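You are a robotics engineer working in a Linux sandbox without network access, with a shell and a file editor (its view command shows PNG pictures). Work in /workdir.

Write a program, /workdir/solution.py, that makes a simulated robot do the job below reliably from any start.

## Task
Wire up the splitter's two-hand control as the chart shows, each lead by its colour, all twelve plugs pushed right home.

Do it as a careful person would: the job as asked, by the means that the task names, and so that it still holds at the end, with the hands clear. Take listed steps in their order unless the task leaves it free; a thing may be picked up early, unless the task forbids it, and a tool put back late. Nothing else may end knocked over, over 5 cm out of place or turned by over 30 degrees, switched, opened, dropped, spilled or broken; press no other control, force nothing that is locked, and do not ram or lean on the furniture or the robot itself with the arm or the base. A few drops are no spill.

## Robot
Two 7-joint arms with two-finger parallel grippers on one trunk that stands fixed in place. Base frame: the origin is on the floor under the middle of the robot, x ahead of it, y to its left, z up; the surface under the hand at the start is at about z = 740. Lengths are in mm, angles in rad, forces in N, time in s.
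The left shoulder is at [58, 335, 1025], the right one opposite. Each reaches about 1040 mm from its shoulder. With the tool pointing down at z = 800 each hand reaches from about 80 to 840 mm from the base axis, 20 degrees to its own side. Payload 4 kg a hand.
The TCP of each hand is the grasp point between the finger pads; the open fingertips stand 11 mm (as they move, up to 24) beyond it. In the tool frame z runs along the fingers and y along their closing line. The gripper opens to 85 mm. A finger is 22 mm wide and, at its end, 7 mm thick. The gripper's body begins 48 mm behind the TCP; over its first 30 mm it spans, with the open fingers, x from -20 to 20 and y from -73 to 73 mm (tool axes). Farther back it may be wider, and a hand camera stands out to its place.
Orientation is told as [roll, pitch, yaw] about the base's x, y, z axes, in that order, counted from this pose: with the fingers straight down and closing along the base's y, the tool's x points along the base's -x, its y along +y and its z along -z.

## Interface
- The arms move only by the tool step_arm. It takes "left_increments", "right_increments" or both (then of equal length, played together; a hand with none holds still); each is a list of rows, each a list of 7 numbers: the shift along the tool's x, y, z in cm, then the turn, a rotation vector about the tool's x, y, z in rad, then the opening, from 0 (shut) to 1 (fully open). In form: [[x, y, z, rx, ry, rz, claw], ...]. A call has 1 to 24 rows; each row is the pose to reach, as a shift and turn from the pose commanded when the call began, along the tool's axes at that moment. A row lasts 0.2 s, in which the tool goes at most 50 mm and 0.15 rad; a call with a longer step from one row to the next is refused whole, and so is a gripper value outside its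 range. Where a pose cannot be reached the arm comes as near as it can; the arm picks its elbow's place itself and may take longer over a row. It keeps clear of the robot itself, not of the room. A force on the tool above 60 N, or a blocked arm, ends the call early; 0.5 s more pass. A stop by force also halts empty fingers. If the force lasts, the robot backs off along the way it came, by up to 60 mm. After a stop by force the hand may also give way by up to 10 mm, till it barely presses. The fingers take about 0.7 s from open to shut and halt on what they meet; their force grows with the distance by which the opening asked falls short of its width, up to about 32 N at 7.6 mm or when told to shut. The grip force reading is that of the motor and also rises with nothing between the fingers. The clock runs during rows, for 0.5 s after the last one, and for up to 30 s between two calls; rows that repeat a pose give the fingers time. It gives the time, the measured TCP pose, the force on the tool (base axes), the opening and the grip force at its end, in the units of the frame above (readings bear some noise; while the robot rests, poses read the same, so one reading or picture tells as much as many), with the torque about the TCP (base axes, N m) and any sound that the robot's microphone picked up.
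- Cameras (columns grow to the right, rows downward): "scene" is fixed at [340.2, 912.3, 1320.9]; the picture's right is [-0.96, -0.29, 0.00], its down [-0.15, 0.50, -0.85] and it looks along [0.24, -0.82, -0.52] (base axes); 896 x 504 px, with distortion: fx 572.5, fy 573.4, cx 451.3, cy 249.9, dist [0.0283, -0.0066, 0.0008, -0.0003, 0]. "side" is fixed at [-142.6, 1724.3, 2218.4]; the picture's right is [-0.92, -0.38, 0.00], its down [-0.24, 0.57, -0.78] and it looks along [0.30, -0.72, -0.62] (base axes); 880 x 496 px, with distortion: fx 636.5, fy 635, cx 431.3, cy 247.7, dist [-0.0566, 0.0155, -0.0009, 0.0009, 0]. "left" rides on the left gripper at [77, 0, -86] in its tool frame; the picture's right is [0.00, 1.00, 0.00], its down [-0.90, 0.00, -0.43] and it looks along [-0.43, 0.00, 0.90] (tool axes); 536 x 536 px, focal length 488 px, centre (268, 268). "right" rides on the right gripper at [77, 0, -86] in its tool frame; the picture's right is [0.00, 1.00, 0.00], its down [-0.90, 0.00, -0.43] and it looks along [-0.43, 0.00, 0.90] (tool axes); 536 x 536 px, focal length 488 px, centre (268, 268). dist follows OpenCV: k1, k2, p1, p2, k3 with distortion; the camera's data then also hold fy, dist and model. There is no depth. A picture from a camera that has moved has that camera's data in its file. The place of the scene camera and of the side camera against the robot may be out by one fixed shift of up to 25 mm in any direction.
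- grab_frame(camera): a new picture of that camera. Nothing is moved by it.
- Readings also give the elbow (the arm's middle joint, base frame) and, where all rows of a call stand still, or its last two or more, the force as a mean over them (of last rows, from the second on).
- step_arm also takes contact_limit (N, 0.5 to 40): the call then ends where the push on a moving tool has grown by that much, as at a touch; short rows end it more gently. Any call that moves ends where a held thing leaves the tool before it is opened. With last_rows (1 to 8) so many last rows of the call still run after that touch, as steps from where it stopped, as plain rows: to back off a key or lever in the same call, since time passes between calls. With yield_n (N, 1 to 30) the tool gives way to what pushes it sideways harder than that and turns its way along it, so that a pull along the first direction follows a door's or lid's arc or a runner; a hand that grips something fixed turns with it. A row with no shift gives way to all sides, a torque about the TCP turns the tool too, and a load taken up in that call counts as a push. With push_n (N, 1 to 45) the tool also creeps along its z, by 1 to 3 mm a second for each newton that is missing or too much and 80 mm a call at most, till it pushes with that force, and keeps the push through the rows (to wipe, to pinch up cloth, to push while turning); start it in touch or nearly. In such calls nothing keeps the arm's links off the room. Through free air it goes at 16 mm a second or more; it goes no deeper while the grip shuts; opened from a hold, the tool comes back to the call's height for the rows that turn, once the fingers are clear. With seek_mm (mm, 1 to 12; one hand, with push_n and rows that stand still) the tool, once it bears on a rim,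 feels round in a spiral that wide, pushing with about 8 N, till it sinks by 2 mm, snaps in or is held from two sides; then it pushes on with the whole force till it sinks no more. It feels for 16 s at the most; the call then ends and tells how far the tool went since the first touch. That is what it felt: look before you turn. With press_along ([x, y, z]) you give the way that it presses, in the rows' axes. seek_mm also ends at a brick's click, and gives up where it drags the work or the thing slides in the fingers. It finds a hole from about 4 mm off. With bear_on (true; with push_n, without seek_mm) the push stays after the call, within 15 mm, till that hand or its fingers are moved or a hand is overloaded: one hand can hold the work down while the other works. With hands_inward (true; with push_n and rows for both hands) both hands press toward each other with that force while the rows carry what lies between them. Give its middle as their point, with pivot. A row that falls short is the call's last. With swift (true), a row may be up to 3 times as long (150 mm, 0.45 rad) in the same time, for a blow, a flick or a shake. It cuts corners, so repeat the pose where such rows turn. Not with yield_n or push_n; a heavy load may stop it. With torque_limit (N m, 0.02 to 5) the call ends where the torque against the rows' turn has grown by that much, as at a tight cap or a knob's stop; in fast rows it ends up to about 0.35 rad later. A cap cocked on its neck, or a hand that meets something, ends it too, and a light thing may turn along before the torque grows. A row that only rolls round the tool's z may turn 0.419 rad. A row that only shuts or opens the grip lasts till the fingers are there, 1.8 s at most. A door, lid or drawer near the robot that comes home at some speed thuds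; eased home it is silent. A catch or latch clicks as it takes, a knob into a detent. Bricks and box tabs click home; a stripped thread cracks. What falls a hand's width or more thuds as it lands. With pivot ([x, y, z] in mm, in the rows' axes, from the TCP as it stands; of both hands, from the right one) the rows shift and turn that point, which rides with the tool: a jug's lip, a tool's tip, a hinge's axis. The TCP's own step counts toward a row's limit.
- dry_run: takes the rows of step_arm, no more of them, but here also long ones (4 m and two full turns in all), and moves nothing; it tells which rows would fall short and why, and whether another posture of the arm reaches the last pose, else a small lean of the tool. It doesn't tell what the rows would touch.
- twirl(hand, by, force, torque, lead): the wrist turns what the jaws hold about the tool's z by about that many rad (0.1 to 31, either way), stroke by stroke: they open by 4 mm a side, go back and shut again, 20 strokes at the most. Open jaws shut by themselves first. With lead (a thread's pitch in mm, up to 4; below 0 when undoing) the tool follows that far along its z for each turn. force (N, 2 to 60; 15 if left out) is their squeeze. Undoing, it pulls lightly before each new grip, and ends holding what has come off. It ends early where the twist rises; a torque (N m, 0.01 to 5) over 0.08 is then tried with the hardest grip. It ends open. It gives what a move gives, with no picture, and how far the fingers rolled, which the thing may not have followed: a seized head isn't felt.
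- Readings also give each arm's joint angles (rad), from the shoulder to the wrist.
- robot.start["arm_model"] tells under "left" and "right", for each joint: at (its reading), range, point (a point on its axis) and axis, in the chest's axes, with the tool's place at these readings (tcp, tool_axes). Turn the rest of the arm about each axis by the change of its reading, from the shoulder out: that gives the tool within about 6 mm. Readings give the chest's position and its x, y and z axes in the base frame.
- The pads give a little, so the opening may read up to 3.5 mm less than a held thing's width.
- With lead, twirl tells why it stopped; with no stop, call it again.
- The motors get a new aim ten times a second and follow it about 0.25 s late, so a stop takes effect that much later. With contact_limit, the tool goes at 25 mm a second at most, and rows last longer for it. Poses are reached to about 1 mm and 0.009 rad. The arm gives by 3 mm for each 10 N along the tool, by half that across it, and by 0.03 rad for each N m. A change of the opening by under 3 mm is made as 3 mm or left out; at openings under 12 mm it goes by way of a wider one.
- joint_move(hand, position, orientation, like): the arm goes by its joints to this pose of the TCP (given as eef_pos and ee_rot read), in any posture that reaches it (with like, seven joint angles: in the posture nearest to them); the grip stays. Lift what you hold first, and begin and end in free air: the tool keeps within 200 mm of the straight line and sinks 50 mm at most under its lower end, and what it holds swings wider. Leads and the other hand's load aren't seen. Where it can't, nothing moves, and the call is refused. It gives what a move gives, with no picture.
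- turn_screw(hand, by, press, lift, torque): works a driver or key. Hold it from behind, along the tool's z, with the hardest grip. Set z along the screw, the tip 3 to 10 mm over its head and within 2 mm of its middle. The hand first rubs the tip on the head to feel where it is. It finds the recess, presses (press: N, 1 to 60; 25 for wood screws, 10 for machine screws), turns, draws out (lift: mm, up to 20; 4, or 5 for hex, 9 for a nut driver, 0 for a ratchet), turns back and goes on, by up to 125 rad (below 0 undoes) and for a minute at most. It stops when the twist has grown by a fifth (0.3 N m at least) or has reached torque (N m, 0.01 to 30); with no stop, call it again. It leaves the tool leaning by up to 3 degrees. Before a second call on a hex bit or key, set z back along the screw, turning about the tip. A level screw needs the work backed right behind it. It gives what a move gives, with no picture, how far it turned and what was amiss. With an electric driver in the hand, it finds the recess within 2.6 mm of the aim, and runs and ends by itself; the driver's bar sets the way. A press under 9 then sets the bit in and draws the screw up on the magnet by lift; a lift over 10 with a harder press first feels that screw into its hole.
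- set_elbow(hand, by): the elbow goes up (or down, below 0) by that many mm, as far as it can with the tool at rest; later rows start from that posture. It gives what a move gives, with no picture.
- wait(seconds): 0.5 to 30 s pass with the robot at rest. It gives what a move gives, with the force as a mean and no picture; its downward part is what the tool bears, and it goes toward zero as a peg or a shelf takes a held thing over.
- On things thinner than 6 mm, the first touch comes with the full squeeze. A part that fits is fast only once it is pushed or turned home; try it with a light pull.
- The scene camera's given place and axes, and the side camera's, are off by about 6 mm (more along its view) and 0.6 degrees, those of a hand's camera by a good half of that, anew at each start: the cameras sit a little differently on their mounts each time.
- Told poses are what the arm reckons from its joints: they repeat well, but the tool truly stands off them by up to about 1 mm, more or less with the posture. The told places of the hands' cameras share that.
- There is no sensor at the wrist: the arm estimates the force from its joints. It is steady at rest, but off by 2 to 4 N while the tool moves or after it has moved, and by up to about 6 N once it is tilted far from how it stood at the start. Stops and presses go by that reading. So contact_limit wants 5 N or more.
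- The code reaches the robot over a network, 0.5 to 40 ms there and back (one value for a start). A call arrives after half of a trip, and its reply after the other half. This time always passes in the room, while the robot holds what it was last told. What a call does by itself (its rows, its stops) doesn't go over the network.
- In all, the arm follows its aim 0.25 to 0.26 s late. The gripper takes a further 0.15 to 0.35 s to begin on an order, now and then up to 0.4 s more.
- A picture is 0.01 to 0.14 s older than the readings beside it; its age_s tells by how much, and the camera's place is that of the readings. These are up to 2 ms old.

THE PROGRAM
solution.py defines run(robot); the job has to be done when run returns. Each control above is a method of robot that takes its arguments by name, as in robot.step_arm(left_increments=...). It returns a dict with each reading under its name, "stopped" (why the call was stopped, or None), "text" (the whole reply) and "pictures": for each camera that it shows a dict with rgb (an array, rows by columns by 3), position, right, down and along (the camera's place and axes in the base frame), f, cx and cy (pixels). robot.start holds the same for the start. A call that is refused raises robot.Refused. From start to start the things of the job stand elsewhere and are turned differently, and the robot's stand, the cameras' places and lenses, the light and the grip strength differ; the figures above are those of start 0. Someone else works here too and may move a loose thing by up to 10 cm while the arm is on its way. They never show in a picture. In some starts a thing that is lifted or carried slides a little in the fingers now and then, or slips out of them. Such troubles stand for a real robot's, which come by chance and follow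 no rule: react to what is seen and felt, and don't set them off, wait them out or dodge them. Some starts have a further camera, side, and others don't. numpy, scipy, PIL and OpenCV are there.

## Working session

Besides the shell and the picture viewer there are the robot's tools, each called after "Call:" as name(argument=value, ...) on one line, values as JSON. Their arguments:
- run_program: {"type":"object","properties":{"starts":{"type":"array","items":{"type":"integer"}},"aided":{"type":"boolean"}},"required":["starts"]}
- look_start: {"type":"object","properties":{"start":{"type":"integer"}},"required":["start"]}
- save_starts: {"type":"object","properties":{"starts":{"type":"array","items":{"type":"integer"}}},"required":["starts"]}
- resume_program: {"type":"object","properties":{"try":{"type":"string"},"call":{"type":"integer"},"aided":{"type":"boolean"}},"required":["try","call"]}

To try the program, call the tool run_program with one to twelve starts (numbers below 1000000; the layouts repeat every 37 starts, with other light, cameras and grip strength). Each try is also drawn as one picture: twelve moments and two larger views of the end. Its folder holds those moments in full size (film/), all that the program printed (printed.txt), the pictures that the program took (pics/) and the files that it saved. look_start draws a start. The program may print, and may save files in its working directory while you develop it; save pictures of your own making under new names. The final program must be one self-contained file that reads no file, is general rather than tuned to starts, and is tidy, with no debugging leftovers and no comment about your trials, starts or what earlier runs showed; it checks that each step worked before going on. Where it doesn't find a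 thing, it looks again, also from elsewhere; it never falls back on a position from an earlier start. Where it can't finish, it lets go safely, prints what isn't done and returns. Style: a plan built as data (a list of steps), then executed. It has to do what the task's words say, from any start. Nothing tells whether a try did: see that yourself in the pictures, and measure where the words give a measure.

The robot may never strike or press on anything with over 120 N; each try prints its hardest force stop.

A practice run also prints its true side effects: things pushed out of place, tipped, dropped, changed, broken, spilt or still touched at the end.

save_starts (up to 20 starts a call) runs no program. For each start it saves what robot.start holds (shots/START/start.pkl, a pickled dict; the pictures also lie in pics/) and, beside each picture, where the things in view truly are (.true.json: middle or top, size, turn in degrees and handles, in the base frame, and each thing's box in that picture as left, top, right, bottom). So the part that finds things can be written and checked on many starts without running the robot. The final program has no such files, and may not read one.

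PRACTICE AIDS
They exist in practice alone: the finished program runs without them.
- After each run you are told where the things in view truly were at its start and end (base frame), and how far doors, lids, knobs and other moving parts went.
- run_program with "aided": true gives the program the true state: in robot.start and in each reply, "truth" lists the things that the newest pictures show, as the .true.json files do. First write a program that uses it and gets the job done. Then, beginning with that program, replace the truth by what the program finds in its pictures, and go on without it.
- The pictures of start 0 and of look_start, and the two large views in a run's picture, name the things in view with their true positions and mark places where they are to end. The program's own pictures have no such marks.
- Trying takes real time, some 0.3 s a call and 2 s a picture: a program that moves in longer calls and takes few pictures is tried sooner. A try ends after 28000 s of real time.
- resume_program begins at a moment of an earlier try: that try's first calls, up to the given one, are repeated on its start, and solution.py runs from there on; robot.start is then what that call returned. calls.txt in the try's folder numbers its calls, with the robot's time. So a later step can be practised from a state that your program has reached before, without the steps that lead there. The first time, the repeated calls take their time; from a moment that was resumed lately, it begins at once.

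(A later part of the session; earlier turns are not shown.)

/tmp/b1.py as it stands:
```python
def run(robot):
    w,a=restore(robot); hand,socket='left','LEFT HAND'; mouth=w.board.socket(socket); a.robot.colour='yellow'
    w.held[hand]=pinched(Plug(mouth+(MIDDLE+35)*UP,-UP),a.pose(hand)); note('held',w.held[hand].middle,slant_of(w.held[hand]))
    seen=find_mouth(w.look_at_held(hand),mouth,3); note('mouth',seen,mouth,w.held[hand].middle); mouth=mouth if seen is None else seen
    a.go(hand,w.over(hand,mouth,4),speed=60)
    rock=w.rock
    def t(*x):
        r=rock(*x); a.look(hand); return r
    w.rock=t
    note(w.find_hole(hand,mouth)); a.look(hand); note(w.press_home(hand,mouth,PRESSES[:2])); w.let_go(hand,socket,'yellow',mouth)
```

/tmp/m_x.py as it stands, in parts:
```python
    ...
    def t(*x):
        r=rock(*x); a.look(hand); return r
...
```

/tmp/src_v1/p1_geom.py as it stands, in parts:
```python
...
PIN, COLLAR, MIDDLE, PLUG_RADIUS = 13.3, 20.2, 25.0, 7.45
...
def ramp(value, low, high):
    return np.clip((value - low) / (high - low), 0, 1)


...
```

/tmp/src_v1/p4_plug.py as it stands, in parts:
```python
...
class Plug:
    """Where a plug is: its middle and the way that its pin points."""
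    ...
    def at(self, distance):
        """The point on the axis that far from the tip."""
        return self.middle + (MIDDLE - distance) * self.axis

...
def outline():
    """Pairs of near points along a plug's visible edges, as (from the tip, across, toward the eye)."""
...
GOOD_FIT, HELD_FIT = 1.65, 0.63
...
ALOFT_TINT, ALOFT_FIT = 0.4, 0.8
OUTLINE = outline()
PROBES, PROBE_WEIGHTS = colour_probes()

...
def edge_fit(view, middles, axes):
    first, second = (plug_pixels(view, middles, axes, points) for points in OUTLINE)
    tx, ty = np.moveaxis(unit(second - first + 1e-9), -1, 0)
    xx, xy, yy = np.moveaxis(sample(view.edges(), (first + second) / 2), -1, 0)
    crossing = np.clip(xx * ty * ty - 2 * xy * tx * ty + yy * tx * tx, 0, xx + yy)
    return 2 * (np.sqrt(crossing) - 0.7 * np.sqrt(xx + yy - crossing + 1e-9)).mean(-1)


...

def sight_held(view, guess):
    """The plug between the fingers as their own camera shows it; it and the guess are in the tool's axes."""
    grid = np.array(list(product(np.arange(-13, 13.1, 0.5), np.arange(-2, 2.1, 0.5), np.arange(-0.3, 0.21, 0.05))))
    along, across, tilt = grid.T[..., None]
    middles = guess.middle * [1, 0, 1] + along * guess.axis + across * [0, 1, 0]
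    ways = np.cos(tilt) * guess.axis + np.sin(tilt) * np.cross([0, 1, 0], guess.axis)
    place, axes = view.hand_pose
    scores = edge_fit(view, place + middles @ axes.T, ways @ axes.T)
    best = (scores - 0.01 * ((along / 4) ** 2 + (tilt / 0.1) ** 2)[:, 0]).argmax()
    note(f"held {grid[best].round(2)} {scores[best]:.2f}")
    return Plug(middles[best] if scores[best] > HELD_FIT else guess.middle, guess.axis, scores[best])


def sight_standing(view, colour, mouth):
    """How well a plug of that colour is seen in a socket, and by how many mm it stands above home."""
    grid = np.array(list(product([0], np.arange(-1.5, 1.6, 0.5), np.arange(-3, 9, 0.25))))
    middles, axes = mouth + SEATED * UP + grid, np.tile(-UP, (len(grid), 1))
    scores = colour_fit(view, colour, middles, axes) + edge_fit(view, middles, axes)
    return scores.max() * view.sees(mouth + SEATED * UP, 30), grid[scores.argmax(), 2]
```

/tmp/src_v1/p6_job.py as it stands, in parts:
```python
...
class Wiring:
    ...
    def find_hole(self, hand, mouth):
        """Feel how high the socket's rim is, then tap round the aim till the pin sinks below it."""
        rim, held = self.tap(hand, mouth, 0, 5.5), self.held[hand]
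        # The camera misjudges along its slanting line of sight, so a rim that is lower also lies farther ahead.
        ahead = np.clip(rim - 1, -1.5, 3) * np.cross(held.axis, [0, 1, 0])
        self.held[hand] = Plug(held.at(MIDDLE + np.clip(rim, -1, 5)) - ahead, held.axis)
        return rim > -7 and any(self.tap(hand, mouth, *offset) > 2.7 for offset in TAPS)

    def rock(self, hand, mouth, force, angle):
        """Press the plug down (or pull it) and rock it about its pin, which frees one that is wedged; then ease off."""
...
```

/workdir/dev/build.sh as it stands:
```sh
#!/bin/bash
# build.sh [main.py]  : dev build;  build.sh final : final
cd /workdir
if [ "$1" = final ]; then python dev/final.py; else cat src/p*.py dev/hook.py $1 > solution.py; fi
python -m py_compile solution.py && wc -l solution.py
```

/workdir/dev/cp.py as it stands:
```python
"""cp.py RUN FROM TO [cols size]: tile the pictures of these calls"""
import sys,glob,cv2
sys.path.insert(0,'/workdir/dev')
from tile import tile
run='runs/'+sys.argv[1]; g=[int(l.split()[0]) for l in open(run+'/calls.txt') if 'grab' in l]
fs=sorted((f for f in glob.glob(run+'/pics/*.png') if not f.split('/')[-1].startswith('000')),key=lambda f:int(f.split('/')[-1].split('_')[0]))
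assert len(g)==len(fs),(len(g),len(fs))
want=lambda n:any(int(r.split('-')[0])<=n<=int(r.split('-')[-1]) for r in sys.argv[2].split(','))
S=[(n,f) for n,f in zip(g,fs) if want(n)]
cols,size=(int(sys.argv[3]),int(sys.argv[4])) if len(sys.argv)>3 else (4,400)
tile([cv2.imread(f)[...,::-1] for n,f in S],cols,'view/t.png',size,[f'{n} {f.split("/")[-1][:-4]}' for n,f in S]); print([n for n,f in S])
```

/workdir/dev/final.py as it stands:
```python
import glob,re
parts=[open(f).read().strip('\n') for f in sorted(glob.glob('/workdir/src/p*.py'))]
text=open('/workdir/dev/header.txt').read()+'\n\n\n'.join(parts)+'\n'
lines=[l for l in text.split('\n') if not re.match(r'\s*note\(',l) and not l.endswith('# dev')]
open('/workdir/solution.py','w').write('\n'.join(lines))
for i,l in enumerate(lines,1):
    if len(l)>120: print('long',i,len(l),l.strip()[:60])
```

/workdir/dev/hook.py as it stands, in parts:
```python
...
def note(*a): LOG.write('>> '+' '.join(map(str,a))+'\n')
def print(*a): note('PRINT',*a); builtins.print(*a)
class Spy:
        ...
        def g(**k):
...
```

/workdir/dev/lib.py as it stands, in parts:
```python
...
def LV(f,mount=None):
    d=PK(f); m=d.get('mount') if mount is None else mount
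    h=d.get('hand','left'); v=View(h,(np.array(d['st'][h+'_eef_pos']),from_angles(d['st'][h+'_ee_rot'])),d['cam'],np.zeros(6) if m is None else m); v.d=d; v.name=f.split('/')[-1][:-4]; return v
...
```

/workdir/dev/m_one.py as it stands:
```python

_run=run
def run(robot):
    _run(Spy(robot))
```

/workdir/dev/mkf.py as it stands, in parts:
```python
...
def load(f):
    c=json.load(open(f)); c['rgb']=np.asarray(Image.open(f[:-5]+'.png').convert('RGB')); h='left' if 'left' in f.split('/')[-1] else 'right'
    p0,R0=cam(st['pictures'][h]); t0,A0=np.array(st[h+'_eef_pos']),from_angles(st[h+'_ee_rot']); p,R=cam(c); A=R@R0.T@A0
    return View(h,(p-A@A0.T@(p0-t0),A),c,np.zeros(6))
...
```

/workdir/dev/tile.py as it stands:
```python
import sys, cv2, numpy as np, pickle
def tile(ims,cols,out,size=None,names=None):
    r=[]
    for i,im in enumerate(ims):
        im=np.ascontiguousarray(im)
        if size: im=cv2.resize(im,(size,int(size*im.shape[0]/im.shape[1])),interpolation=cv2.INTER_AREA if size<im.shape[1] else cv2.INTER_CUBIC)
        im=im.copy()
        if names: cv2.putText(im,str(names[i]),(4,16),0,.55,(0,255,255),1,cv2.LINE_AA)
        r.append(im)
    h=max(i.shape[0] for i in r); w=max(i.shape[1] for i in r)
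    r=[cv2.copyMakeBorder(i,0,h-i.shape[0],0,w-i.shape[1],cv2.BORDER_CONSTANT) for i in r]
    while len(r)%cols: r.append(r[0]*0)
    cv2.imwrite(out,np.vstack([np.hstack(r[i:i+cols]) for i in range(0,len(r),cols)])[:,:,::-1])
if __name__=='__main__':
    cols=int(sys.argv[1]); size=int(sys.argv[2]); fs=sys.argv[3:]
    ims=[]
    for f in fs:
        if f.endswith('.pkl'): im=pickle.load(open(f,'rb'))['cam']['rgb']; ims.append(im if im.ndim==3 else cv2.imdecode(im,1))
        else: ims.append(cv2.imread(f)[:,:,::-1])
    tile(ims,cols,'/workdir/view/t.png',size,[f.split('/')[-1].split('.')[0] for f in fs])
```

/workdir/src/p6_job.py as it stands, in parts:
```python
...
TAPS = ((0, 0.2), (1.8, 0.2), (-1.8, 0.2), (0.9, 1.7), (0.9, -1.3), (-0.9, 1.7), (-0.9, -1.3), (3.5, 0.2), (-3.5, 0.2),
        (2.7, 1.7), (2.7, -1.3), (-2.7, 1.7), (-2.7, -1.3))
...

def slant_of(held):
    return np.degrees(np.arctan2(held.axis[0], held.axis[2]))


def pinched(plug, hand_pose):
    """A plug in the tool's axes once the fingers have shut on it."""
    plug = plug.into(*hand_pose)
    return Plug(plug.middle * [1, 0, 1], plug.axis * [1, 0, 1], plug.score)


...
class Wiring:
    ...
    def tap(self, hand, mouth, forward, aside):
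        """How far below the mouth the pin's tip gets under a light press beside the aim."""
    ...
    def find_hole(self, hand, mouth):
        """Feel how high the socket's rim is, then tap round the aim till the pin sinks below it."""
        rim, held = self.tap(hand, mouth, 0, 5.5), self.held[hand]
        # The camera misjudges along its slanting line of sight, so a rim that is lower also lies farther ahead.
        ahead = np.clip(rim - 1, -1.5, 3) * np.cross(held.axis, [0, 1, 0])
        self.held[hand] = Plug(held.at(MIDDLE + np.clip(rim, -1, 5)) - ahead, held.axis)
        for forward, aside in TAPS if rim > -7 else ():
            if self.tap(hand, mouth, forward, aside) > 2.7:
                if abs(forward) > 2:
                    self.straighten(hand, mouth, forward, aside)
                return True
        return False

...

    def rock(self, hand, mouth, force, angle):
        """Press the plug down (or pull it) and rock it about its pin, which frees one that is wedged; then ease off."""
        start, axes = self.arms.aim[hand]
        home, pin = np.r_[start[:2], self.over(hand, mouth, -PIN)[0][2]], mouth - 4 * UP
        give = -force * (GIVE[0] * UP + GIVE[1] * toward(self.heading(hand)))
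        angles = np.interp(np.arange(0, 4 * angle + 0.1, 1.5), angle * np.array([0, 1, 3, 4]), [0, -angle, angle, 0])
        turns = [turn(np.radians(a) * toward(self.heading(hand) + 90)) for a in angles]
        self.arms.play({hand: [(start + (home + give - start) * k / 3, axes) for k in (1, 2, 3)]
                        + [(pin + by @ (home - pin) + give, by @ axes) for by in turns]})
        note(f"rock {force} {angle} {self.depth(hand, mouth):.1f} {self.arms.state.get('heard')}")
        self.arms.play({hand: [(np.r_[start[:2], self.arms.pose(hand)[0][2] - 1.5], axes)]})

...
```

```bash
cd /workdir; python - <<'E'
import re
p='src/p6_job.py'; s=open(p).read()
a=s.index("        for forward, aside in TAPS if rim > -7"); b=s.index("    def rock(")
s=s[:a]+"        return rim > -7 and any(self.tap(hand, mouth, *offset) > 2.7 for offset in TAPS)\n\n"+s[b:]
a=s.index("def slant_of(held):"); b=s.index("def pinched(")
slant=s[a:b]; s=s[:a]+s[b:]
open(p,'w').write(s)
p='src/p4_plug.py'; s=open(p).read()
a=s.index("def sight_held("); b=s.index("def sight_standing(")
s=s[:a]+slant+'''def sight_held(view, guess):
    """The plug between the fingers as their own camera shows it; it and the guess are in the tool's axes."""
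    def slipped(along, across, tilt):
        ways = np.cos(tilt) * guess.axis + np.sin(tilt) * np.cross([0, 1, 0], guess.axis)
        pinch = guess.at(PINCH) * [1, 0, 1] + along * guess.axis + across * np.array([0, 1, 0])
        return pinch + (PINCH - MIDDLE) * ways, ways

    grid = np.array(list(product(np.arange(-13, 13.1, 0.5), np.arange(-2, 2.1, 0.5), np.arange(-0.25, 0.26, 0.025))))
    middles, ways = slipped(*(grid + [0, 0, SEEMING_TILT]).T[..., None])
    place, axes = view.hand_pose
    scores = edge_fit(view, place + middles @ axes.T, ways @ axes.T)
    best = (scores - 0.01 * ((grid / [4, np.inf, 0.14]) ** 2).sum(1)).argmax()
    note(f"held {grid[best].round(2)} {scores[best]:.2f}")
    if scores[best] < HELD_FIT:
        return Plug(guess.middle, guess.axis, scores[best])
    # One view tells a tilt poorly, so only a clear one is believed, and only as far as the hand can make up for it.
    along, across, tilt = grid[best]
    tilt = (tilt - np.clip(tilt, -0.03, 0.03)) * ramp(scores[best], 0.7, 0.9)
    tilt = np.clip(tilt, *np.radians(np.array([22, 43]) - slant_of(guess)))
    return Plug(*slipped(along, across, tilt), scores[best])


'''+s[b:]
s=s.replace('''OUTLINE = outline()
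''','''# A held plug can pivot where the pads pinch it; to their camera a straight one seems tipped by that much (rad).
PINCH, SEEMING_TILT = 34.0, -0.057
OUTLINE = outline()
''')
open(p,'w').write(s)
E
cat > dev/t45.py <<'E'
from lib import *
import lib
from multiprocessing import Pool
lib.note=lambda *a:0
def one(r):
    v=LV(glob.glob(f"runs/{r['run']}/p{r['n']:04d}_*.pkl")[0]); g=Plug(*v.d['held'][v.hand]); t=time.process_time(); p=sight_held(v,g)
    old=g.middle*[1,0,1]+r['held'][0]*g.axis+[0,r['held'][1],0]+MIDDLE*g.axis if r['held'][3]>HELD_FIT else g.at(0)
    d=p.at(0)-old
    return [d@g.axis,d@np.cross(g.axis,[0,1,0]),d[1],slant_of(p)-slant_of(g),p.score-r['held'][3],time.process_time()-t]
if __name__=='__main__':
    R=pickle.load(open('dev/tilts.pkl','rb'))
    with Pool(6) as p: A=np.array(p.map(one,R))
    np.set_printoptions(precision=2,suppress=True,linewidth=200); print(A.mean(0),A.std(0),A.min(0),A.max(0),sep='\n')
    for i in np.argsort(-np.abs(A[:,:3]).max(1))[:12]: print(R[i]['run'],R[i]['s'],A[i],R[i]['held'],R[i]['taps'][:1],len(R[i]['taps'])-1,R[i]['taps'][-1:])
E
python dev/t45.py; sed -i 's/note(w.find_hole(hand,mouth)); a.look(hand); note(w.press_home(hand,mouth,PRESSES\[:2\])); w.let_go.*/note(w.find_hole(hand,mouth)); a.look(hand); note(w.press_home(hand,mouth,PRESSES[:2]))/' /tmp/b1.py; python dev/mkf.py 038_start2062 /tmp/b1.py >/dev/null
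```

```text
[ 0.28 -0.02 -0.05  0.03  0.02  0.11]
[0.5  0.6  0.3  1.02 0.06 0.01]
[-5.5  -5.5  -2.   -4.01 -0.04  0.1 ]
[2.   2.38 0.5  9.31 0.49 0.17]
044_start2062 [532.94581451 [-0.95 -5.5   0.    9.31  0.02  0.11] [2.5, -0.5, 0.1, 0.98] [[0.0, 5.5, 0.9]] 9 [[-3.5, 0.2, 7.3]]
036_start2033 RAM [-5.5  -0.    0.    0.    0.08  0.11] [0.5, 0.0, -0.05, 0.55] [[0.0, 5.5, 1.6]] 13 [[-2.7, -1.3, 0.7]]
036_start2003 A [-0.24 -4.07  0.    6.88  0.01  0.11] [3.5, -1.5, -0.05, 1.02] [[0.0, 5.5, 3.2]] 5 [[0.9, -1.3, 3.3]]
036_start2003 MOTOR [-0.08 -2.38  0.    4.01 -0.02  0.11] [1.0, -1.5, 0.05, 0.95] [[0.0, 5.5, 2.0]] 3 [[-1.8, 0.2, 5.4]]
037_start2047 STOP [-0.08 -2.38  0.    4.01 -0.    0.11] [1.5, 0.0, 0.05, 1.01] [[0.0, 5.5, 2.2]] 1 [[0.0, 0.2, 5.6]]
037_start2041 STOP [ 0.42  2.38  0.   -4.01  0.03  0.1 ] [1.0, 0.0, -0.1, 1.11] [[0.0, 5.5, 1.4]] 1 [[0.0, 0.2, 6.1]]
036_start2021 A [ 1.    0.   -2.    0.    0.49  0.11] [1.0, -1.5, -0.0, 0.54] [[0.0, 5.5, 3.6]] 1 [[0.0, 0.2, 3.3]]
036_start2021 RAM [ 2.   -0.   -2.    0.    0.36  0.11] [2.0, -1.5, -0.1, 0.54] [[0.0, 5.5, 2.5]] 1 [[0.0, 0.2, 3.9]]
036_start2021 MOTOR [ 1.97  1.47 -2.   -2.47  0.29  0.11] [1.5, -1.0, 0.05, 0.6] [[0.0, 5.5, 2.4]] 1 [[0.0, 0.2, 6.0]]
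036_start2021 B [ 0.5  -0.   -2.    0.    0.37  0.11] [0.5, 0.5, -0.15, 0.56] [[0.0, 5.5, 3.3]] 4 [[0.9, 1.7, 5.7]]
036_start2021 A [ 1.5   0.   -2.    0.    0.44  0.11] [-8.0, 1.0, -0.2, 0.6] [[0.0, 5.5, 0.4]] 13 [[-2.7, -1.3, -0.1]]
036_start2033 D [ 1.   -0.17 -2.    0.29  0.19  0.11] [1.0, -1.5, -0.0, 0.56] [[0.0, 5.5, 3.2]] 2 [[1.8, 0.2, 3.3]]
```

Call:
resume_program(try="038_start2062", call=476, aided=true)

```text
start 2062: the program ran to its end; ended at 859 s after 11 calls; force stops 0; side effects: hc yellow a is still touched; picture: runs/045_start2062/film.png
truly, at the start (base frame, mm): green lead middle [576.0, 448.0, 743.0]; green plug middle [449.0, 464.0, 747.0], turned -90.0 degrees; green plug middle [449.0, 430.0, 747.0], turned -90.0 degrees; yellow lead middle [669.0, -401.0, 743.0]; yellow plug middle [561.0, -333.0, 747.0], turned -114.0 degrees; yellow plug middle [547.0, -364.0, 747.0], turned -114.0 degrees; white lead middle [514.0, 361.0, 743.0]; white plug middle [392.0, 390.0, 747.0], turned -103.0 degrees; white plug middle [385.0, 357.0, 747.0], turned -103.0 degrees; red lead middle [506.0, -225.0, 743.0]; red plug middle [387.0, -179.0, 747.0], turned -101.0 degrees; red plug middle [380.0, -213.0, 747.0], turned -107.0 degrees; orange lead middle [622.0, 576.0, 743.0]; orange plug middle [499.0, 606.0, 747.0], turned -96.0 degrees; orange plug middle [495.0, 572.0, 747.0], turned -96.0 degrees; blue lead middle [599.0, -208.0, 745.0]
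truly, at the end (base frame, mm): green lead middle [555.0, 191.0, 811.0]; green plug middle [649.0, 205.0, 812.0], turned -2.0 degrees; green plug middle [532.0, 139.0, 796.0], turned -74.0 degrees; yellow lead middle [636.0, 263.0, 805.0]; yellow plug middle [532.0, 295.0, 796.0], turned -160.0 degrees; yellow plug middle [649.0, 163.0, 812.0], turned -2.0 degrees; white lead middle [573.0, 45.0, 815.0]; white plug middle [532.0, -17.0, 796.0], turned -24.0 degrees; white plug middle [649.0, 120.0, 812.0], turned -38.0 degrees; red lead middle [643.0, 190.0, 820.0]; red plug middle [532.0, 217.0, 796.0], turned -158.0 degrees; red plug middle [649.0, 79.0, 812.0], turned -11.0 degrees; orange lead middle [622.0, 576.0, 743.0]; orange plug middle [499.0, 606.0, 747.0], turned -96.0 degrees; orange plug middle [495.0, 572.0, 747.0], turned -96.0 degrees; blue lead middle [605.0, -6.0, 802.0]
```

```bash
cd /workdir; cut -c1-130 $(ls -d runs/04*_start2062 | tail -1)/log.txt
```

```text
>> held [-1.08982028 -0.         21.88566663] 33.68997124204512
#1 pic left look_at_held [531,296,844]t9 [649,163,812]t0 lerr[1.5,0.3,-1.0]t+9
>> held [ 0.5 -0.5  0.1] 0.99
>> mouth [532.94581451 294.21800581 783.99420505] [532.44581451 294.71800581 783.99420505] [-0.3009327  -0.5        21.93417809]
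#2  t=848/11 l [521,301,830] F[-1,-1,0] op14.4 j[-1.0,1.2,-1.4,2.3,-1.1,-0.8,-1.2] e1196  
#3 find_hole/tap t=850/14 l [523,306,825] F[-5,1,17] op14.4 j[-1.0,1.2,-1.4,2.3,-1.0,-0.8,-1.2] e1183  
>> tap 0 5.5 1.0
#4 find_hole/tap t=852/19 l [521,300,819] F[1,-2,6] op14.4 j[-1.0,1.2,-1.4,2.3,-1.0,-0.8,-1.2] e1179  
>> tap 0 0.2 5.6
>> True
#5 pic left  [533,295,802]t3 [649,163,812]t0 lerr[1.8,1.0,0.3]t+3
#6 t/rock t=854/27 l [520,300,812] F[-3,0,25] op14.4 j[-1.0,1.2,-1.3,2.4,-1.0,-0.8,-1.3] e1167  snap
>> rock 22 3 13.2 snap
#7 t/rock t=855/28 l [521,300,812] F[-2,1,7] op14.4 j[-1.0,1.2,-1.3,2.3,-1.0,-0.8,-1.3] e1174  
#8 pic left press_home/t [532,295,796]t1 [649,163,812]t0 lerr[0.8,0.6,-0.8]t+1
#9 t/rock t=858/36 l [520,300,811] F[-4,2,22] op14.4 j[-1.0,1.2,-1.3,2.4,-0.9,-0.8,-1.3] e1166  
>> rock 20 3 13.9 None
#10 t/rock t=859/37 l [521,300,811] F[-3,2,4] op14.4 j[-1.0,1.2,-1.3,2.3,-1.0,-0.8,-1.3] e1173  
#11 pic left press_home/t [532,295,796]t1 [649,163,812]t0 lerr[0.6,0.7,-1.6]t+1
>> True
```

```bash
cd /workdir; python - <<'E'
p='src/p4_plug.py'; s=open(p).read()
a=s.index("    best = (scores - 0.01 * ((grid / [4, np.inf"); b=s.index("def sight_standing(")
s=s[:a]+'''    likely = scores - 0.01 * ((grid / [4, np.inf, 0.14]) ** 2).sum(1)
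    along, across, tilt = np.average(grid, 0, np.exp((likely - likely.max()) / 0.01))
    score = scores[likely.argmax()]
    note(f"held {np.round([along, across, tilt], 2)} {score:.2f}")
    if score < HELD_FIT:
        return Plug(guess.middle, guess.axis, score)
    # One view tells a tilt poorly, so only a clear one is believed, and only as far as the hand can make up for it.
    tilt = (tilt - np.clip(tilt, -0.03, 0.03)) * ramp(score, 0.7, 0.9)
    tilt = np.clip(tilt, *np.radians(np.array([22, 43]) - slant_of(guess)))
    return Plug(*slipped(along, across, tilt), score)


'''+s[b:]
open(p,'w').write(s)
E
python dev/t45.py | head -9; sed -n 44,56p runs/038_start3012/calls.txt | tr '\n' ';'; echo; sed -n 352,368p runs/038_start3001/calls.txt | tr '\n' ';'; python dev/cp.py 038_start3012 44-46 ; cp view/t.png /tmp/a.png; python dev/cp.py 038_start3001 352-362; python - <<'E'
import cv2,numpy as np
a=cv2.imread('/tmp/a.png')[:400,:400]; b=cv2.imread('/workdir/view/t.png')[:400,:800]; cv2.imwrite('/workdir/view/t.png',np.hstack([a,b]))
E
```

```text
[ 0.29 -0.02 -0.05  0.03  0.02  0.11]
[0.4  0.47 0.3  0.79 0.06 0.01]
[-3.86 -4.89 -2.   -2.42 -0.04  0.1 ]
[2.   1.43 0.5  8.26 0.49 0.17]
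044_start2062 [532.94581451 [-0.6  -4.89  0.    8.26  0.02  0.11] [2.5, -0.5, 0.1, 0.98] [[0.0, 5.5, 0.9]] 9 [[-3.5, 0.2, 7.3]]
036_start2033 RAM [-3.86 -0.   -0.09  0.    0.08  0.12] [0.5, 0.0, -0.05, 0.55] [[0.0, 5.5, 1.6]] 13 [[-2.7, -1.3, 0.7]]
036_start2003 A [-0.13 -2.43  0.    4.09  0.01  0.11] [3.5, -1.5, -0.05, 1.02] [[0.0, 5.5, 3.2]] 5 [[0.9, -1.3, 3.3]]
036_start2003 MOTOR [-0.27 -2.22 -0.    3.74 -0.02  0.11] [1.0, -1.5, 0.05, 0.95] [[0.0, 5.5, 2.0]] 3 [[-1.8, 0.2, 5.4]]
036_start2021 RAM [ 2.   -0.   -2.    0.    0.36  0.11] [2.0, -1.5, -0.1, 0.54] [[0.0, 5.5, 2.5]] 1 [[0.0, 0.2, 3.9]]
44 86.6 s grab_frame;45 91.3 s dry_run;46 94.3 s step_arm;47 94.3 s grab_frame;48 96.2 s step_arm;49 97.7 s step_arm;50 98.8 s step_arm;51 101.1 s step_arm;52 102.6 s wait;53 103.9 s step_arm;54 106.2 s joint_move;55 110.7 s step_arm;56 113.4 s step_arm;
352 633.3 s grab_frame;353 635.0 s step_arm;354 635.0 s grab_frame;355 637.2 s dry_run;356 639.9 s step_arm;357 639.9 s grab_frame;358 641.8 s step_arm;359 643.5 s step_arm;360 645.2 s step_arm;361 646.9 s step_arm;362 649.3 s step_arm;363 650.8 s wait;364 652.3 s step_arm;365 654.6 s joint_move;366 658.2 s step_arm;367 660.9 s step_arm;368 665.6 s joint_move;[44]
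[352, 354, 357]
```

View /workdir/view/t.png

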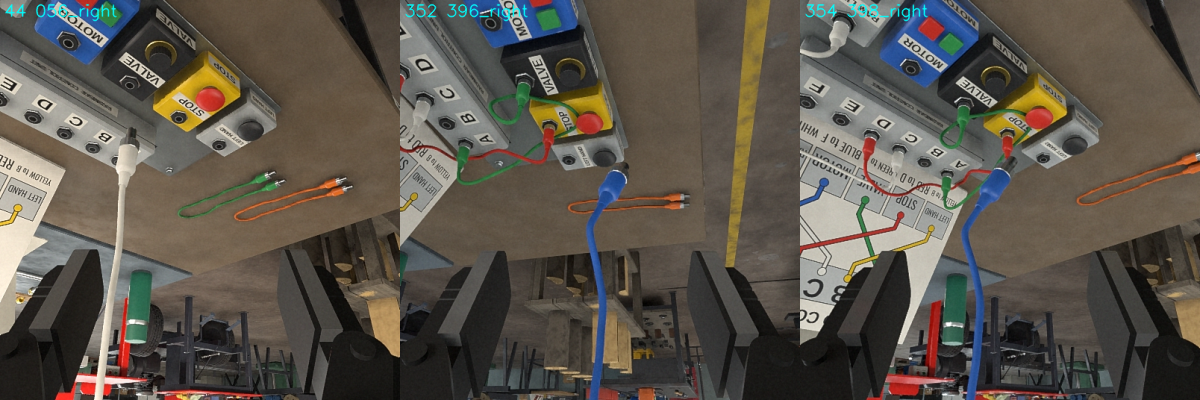

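```bash
cd /workdir; dev/build.sh dev/m_one.py
```

```text
1375 solution.py
```

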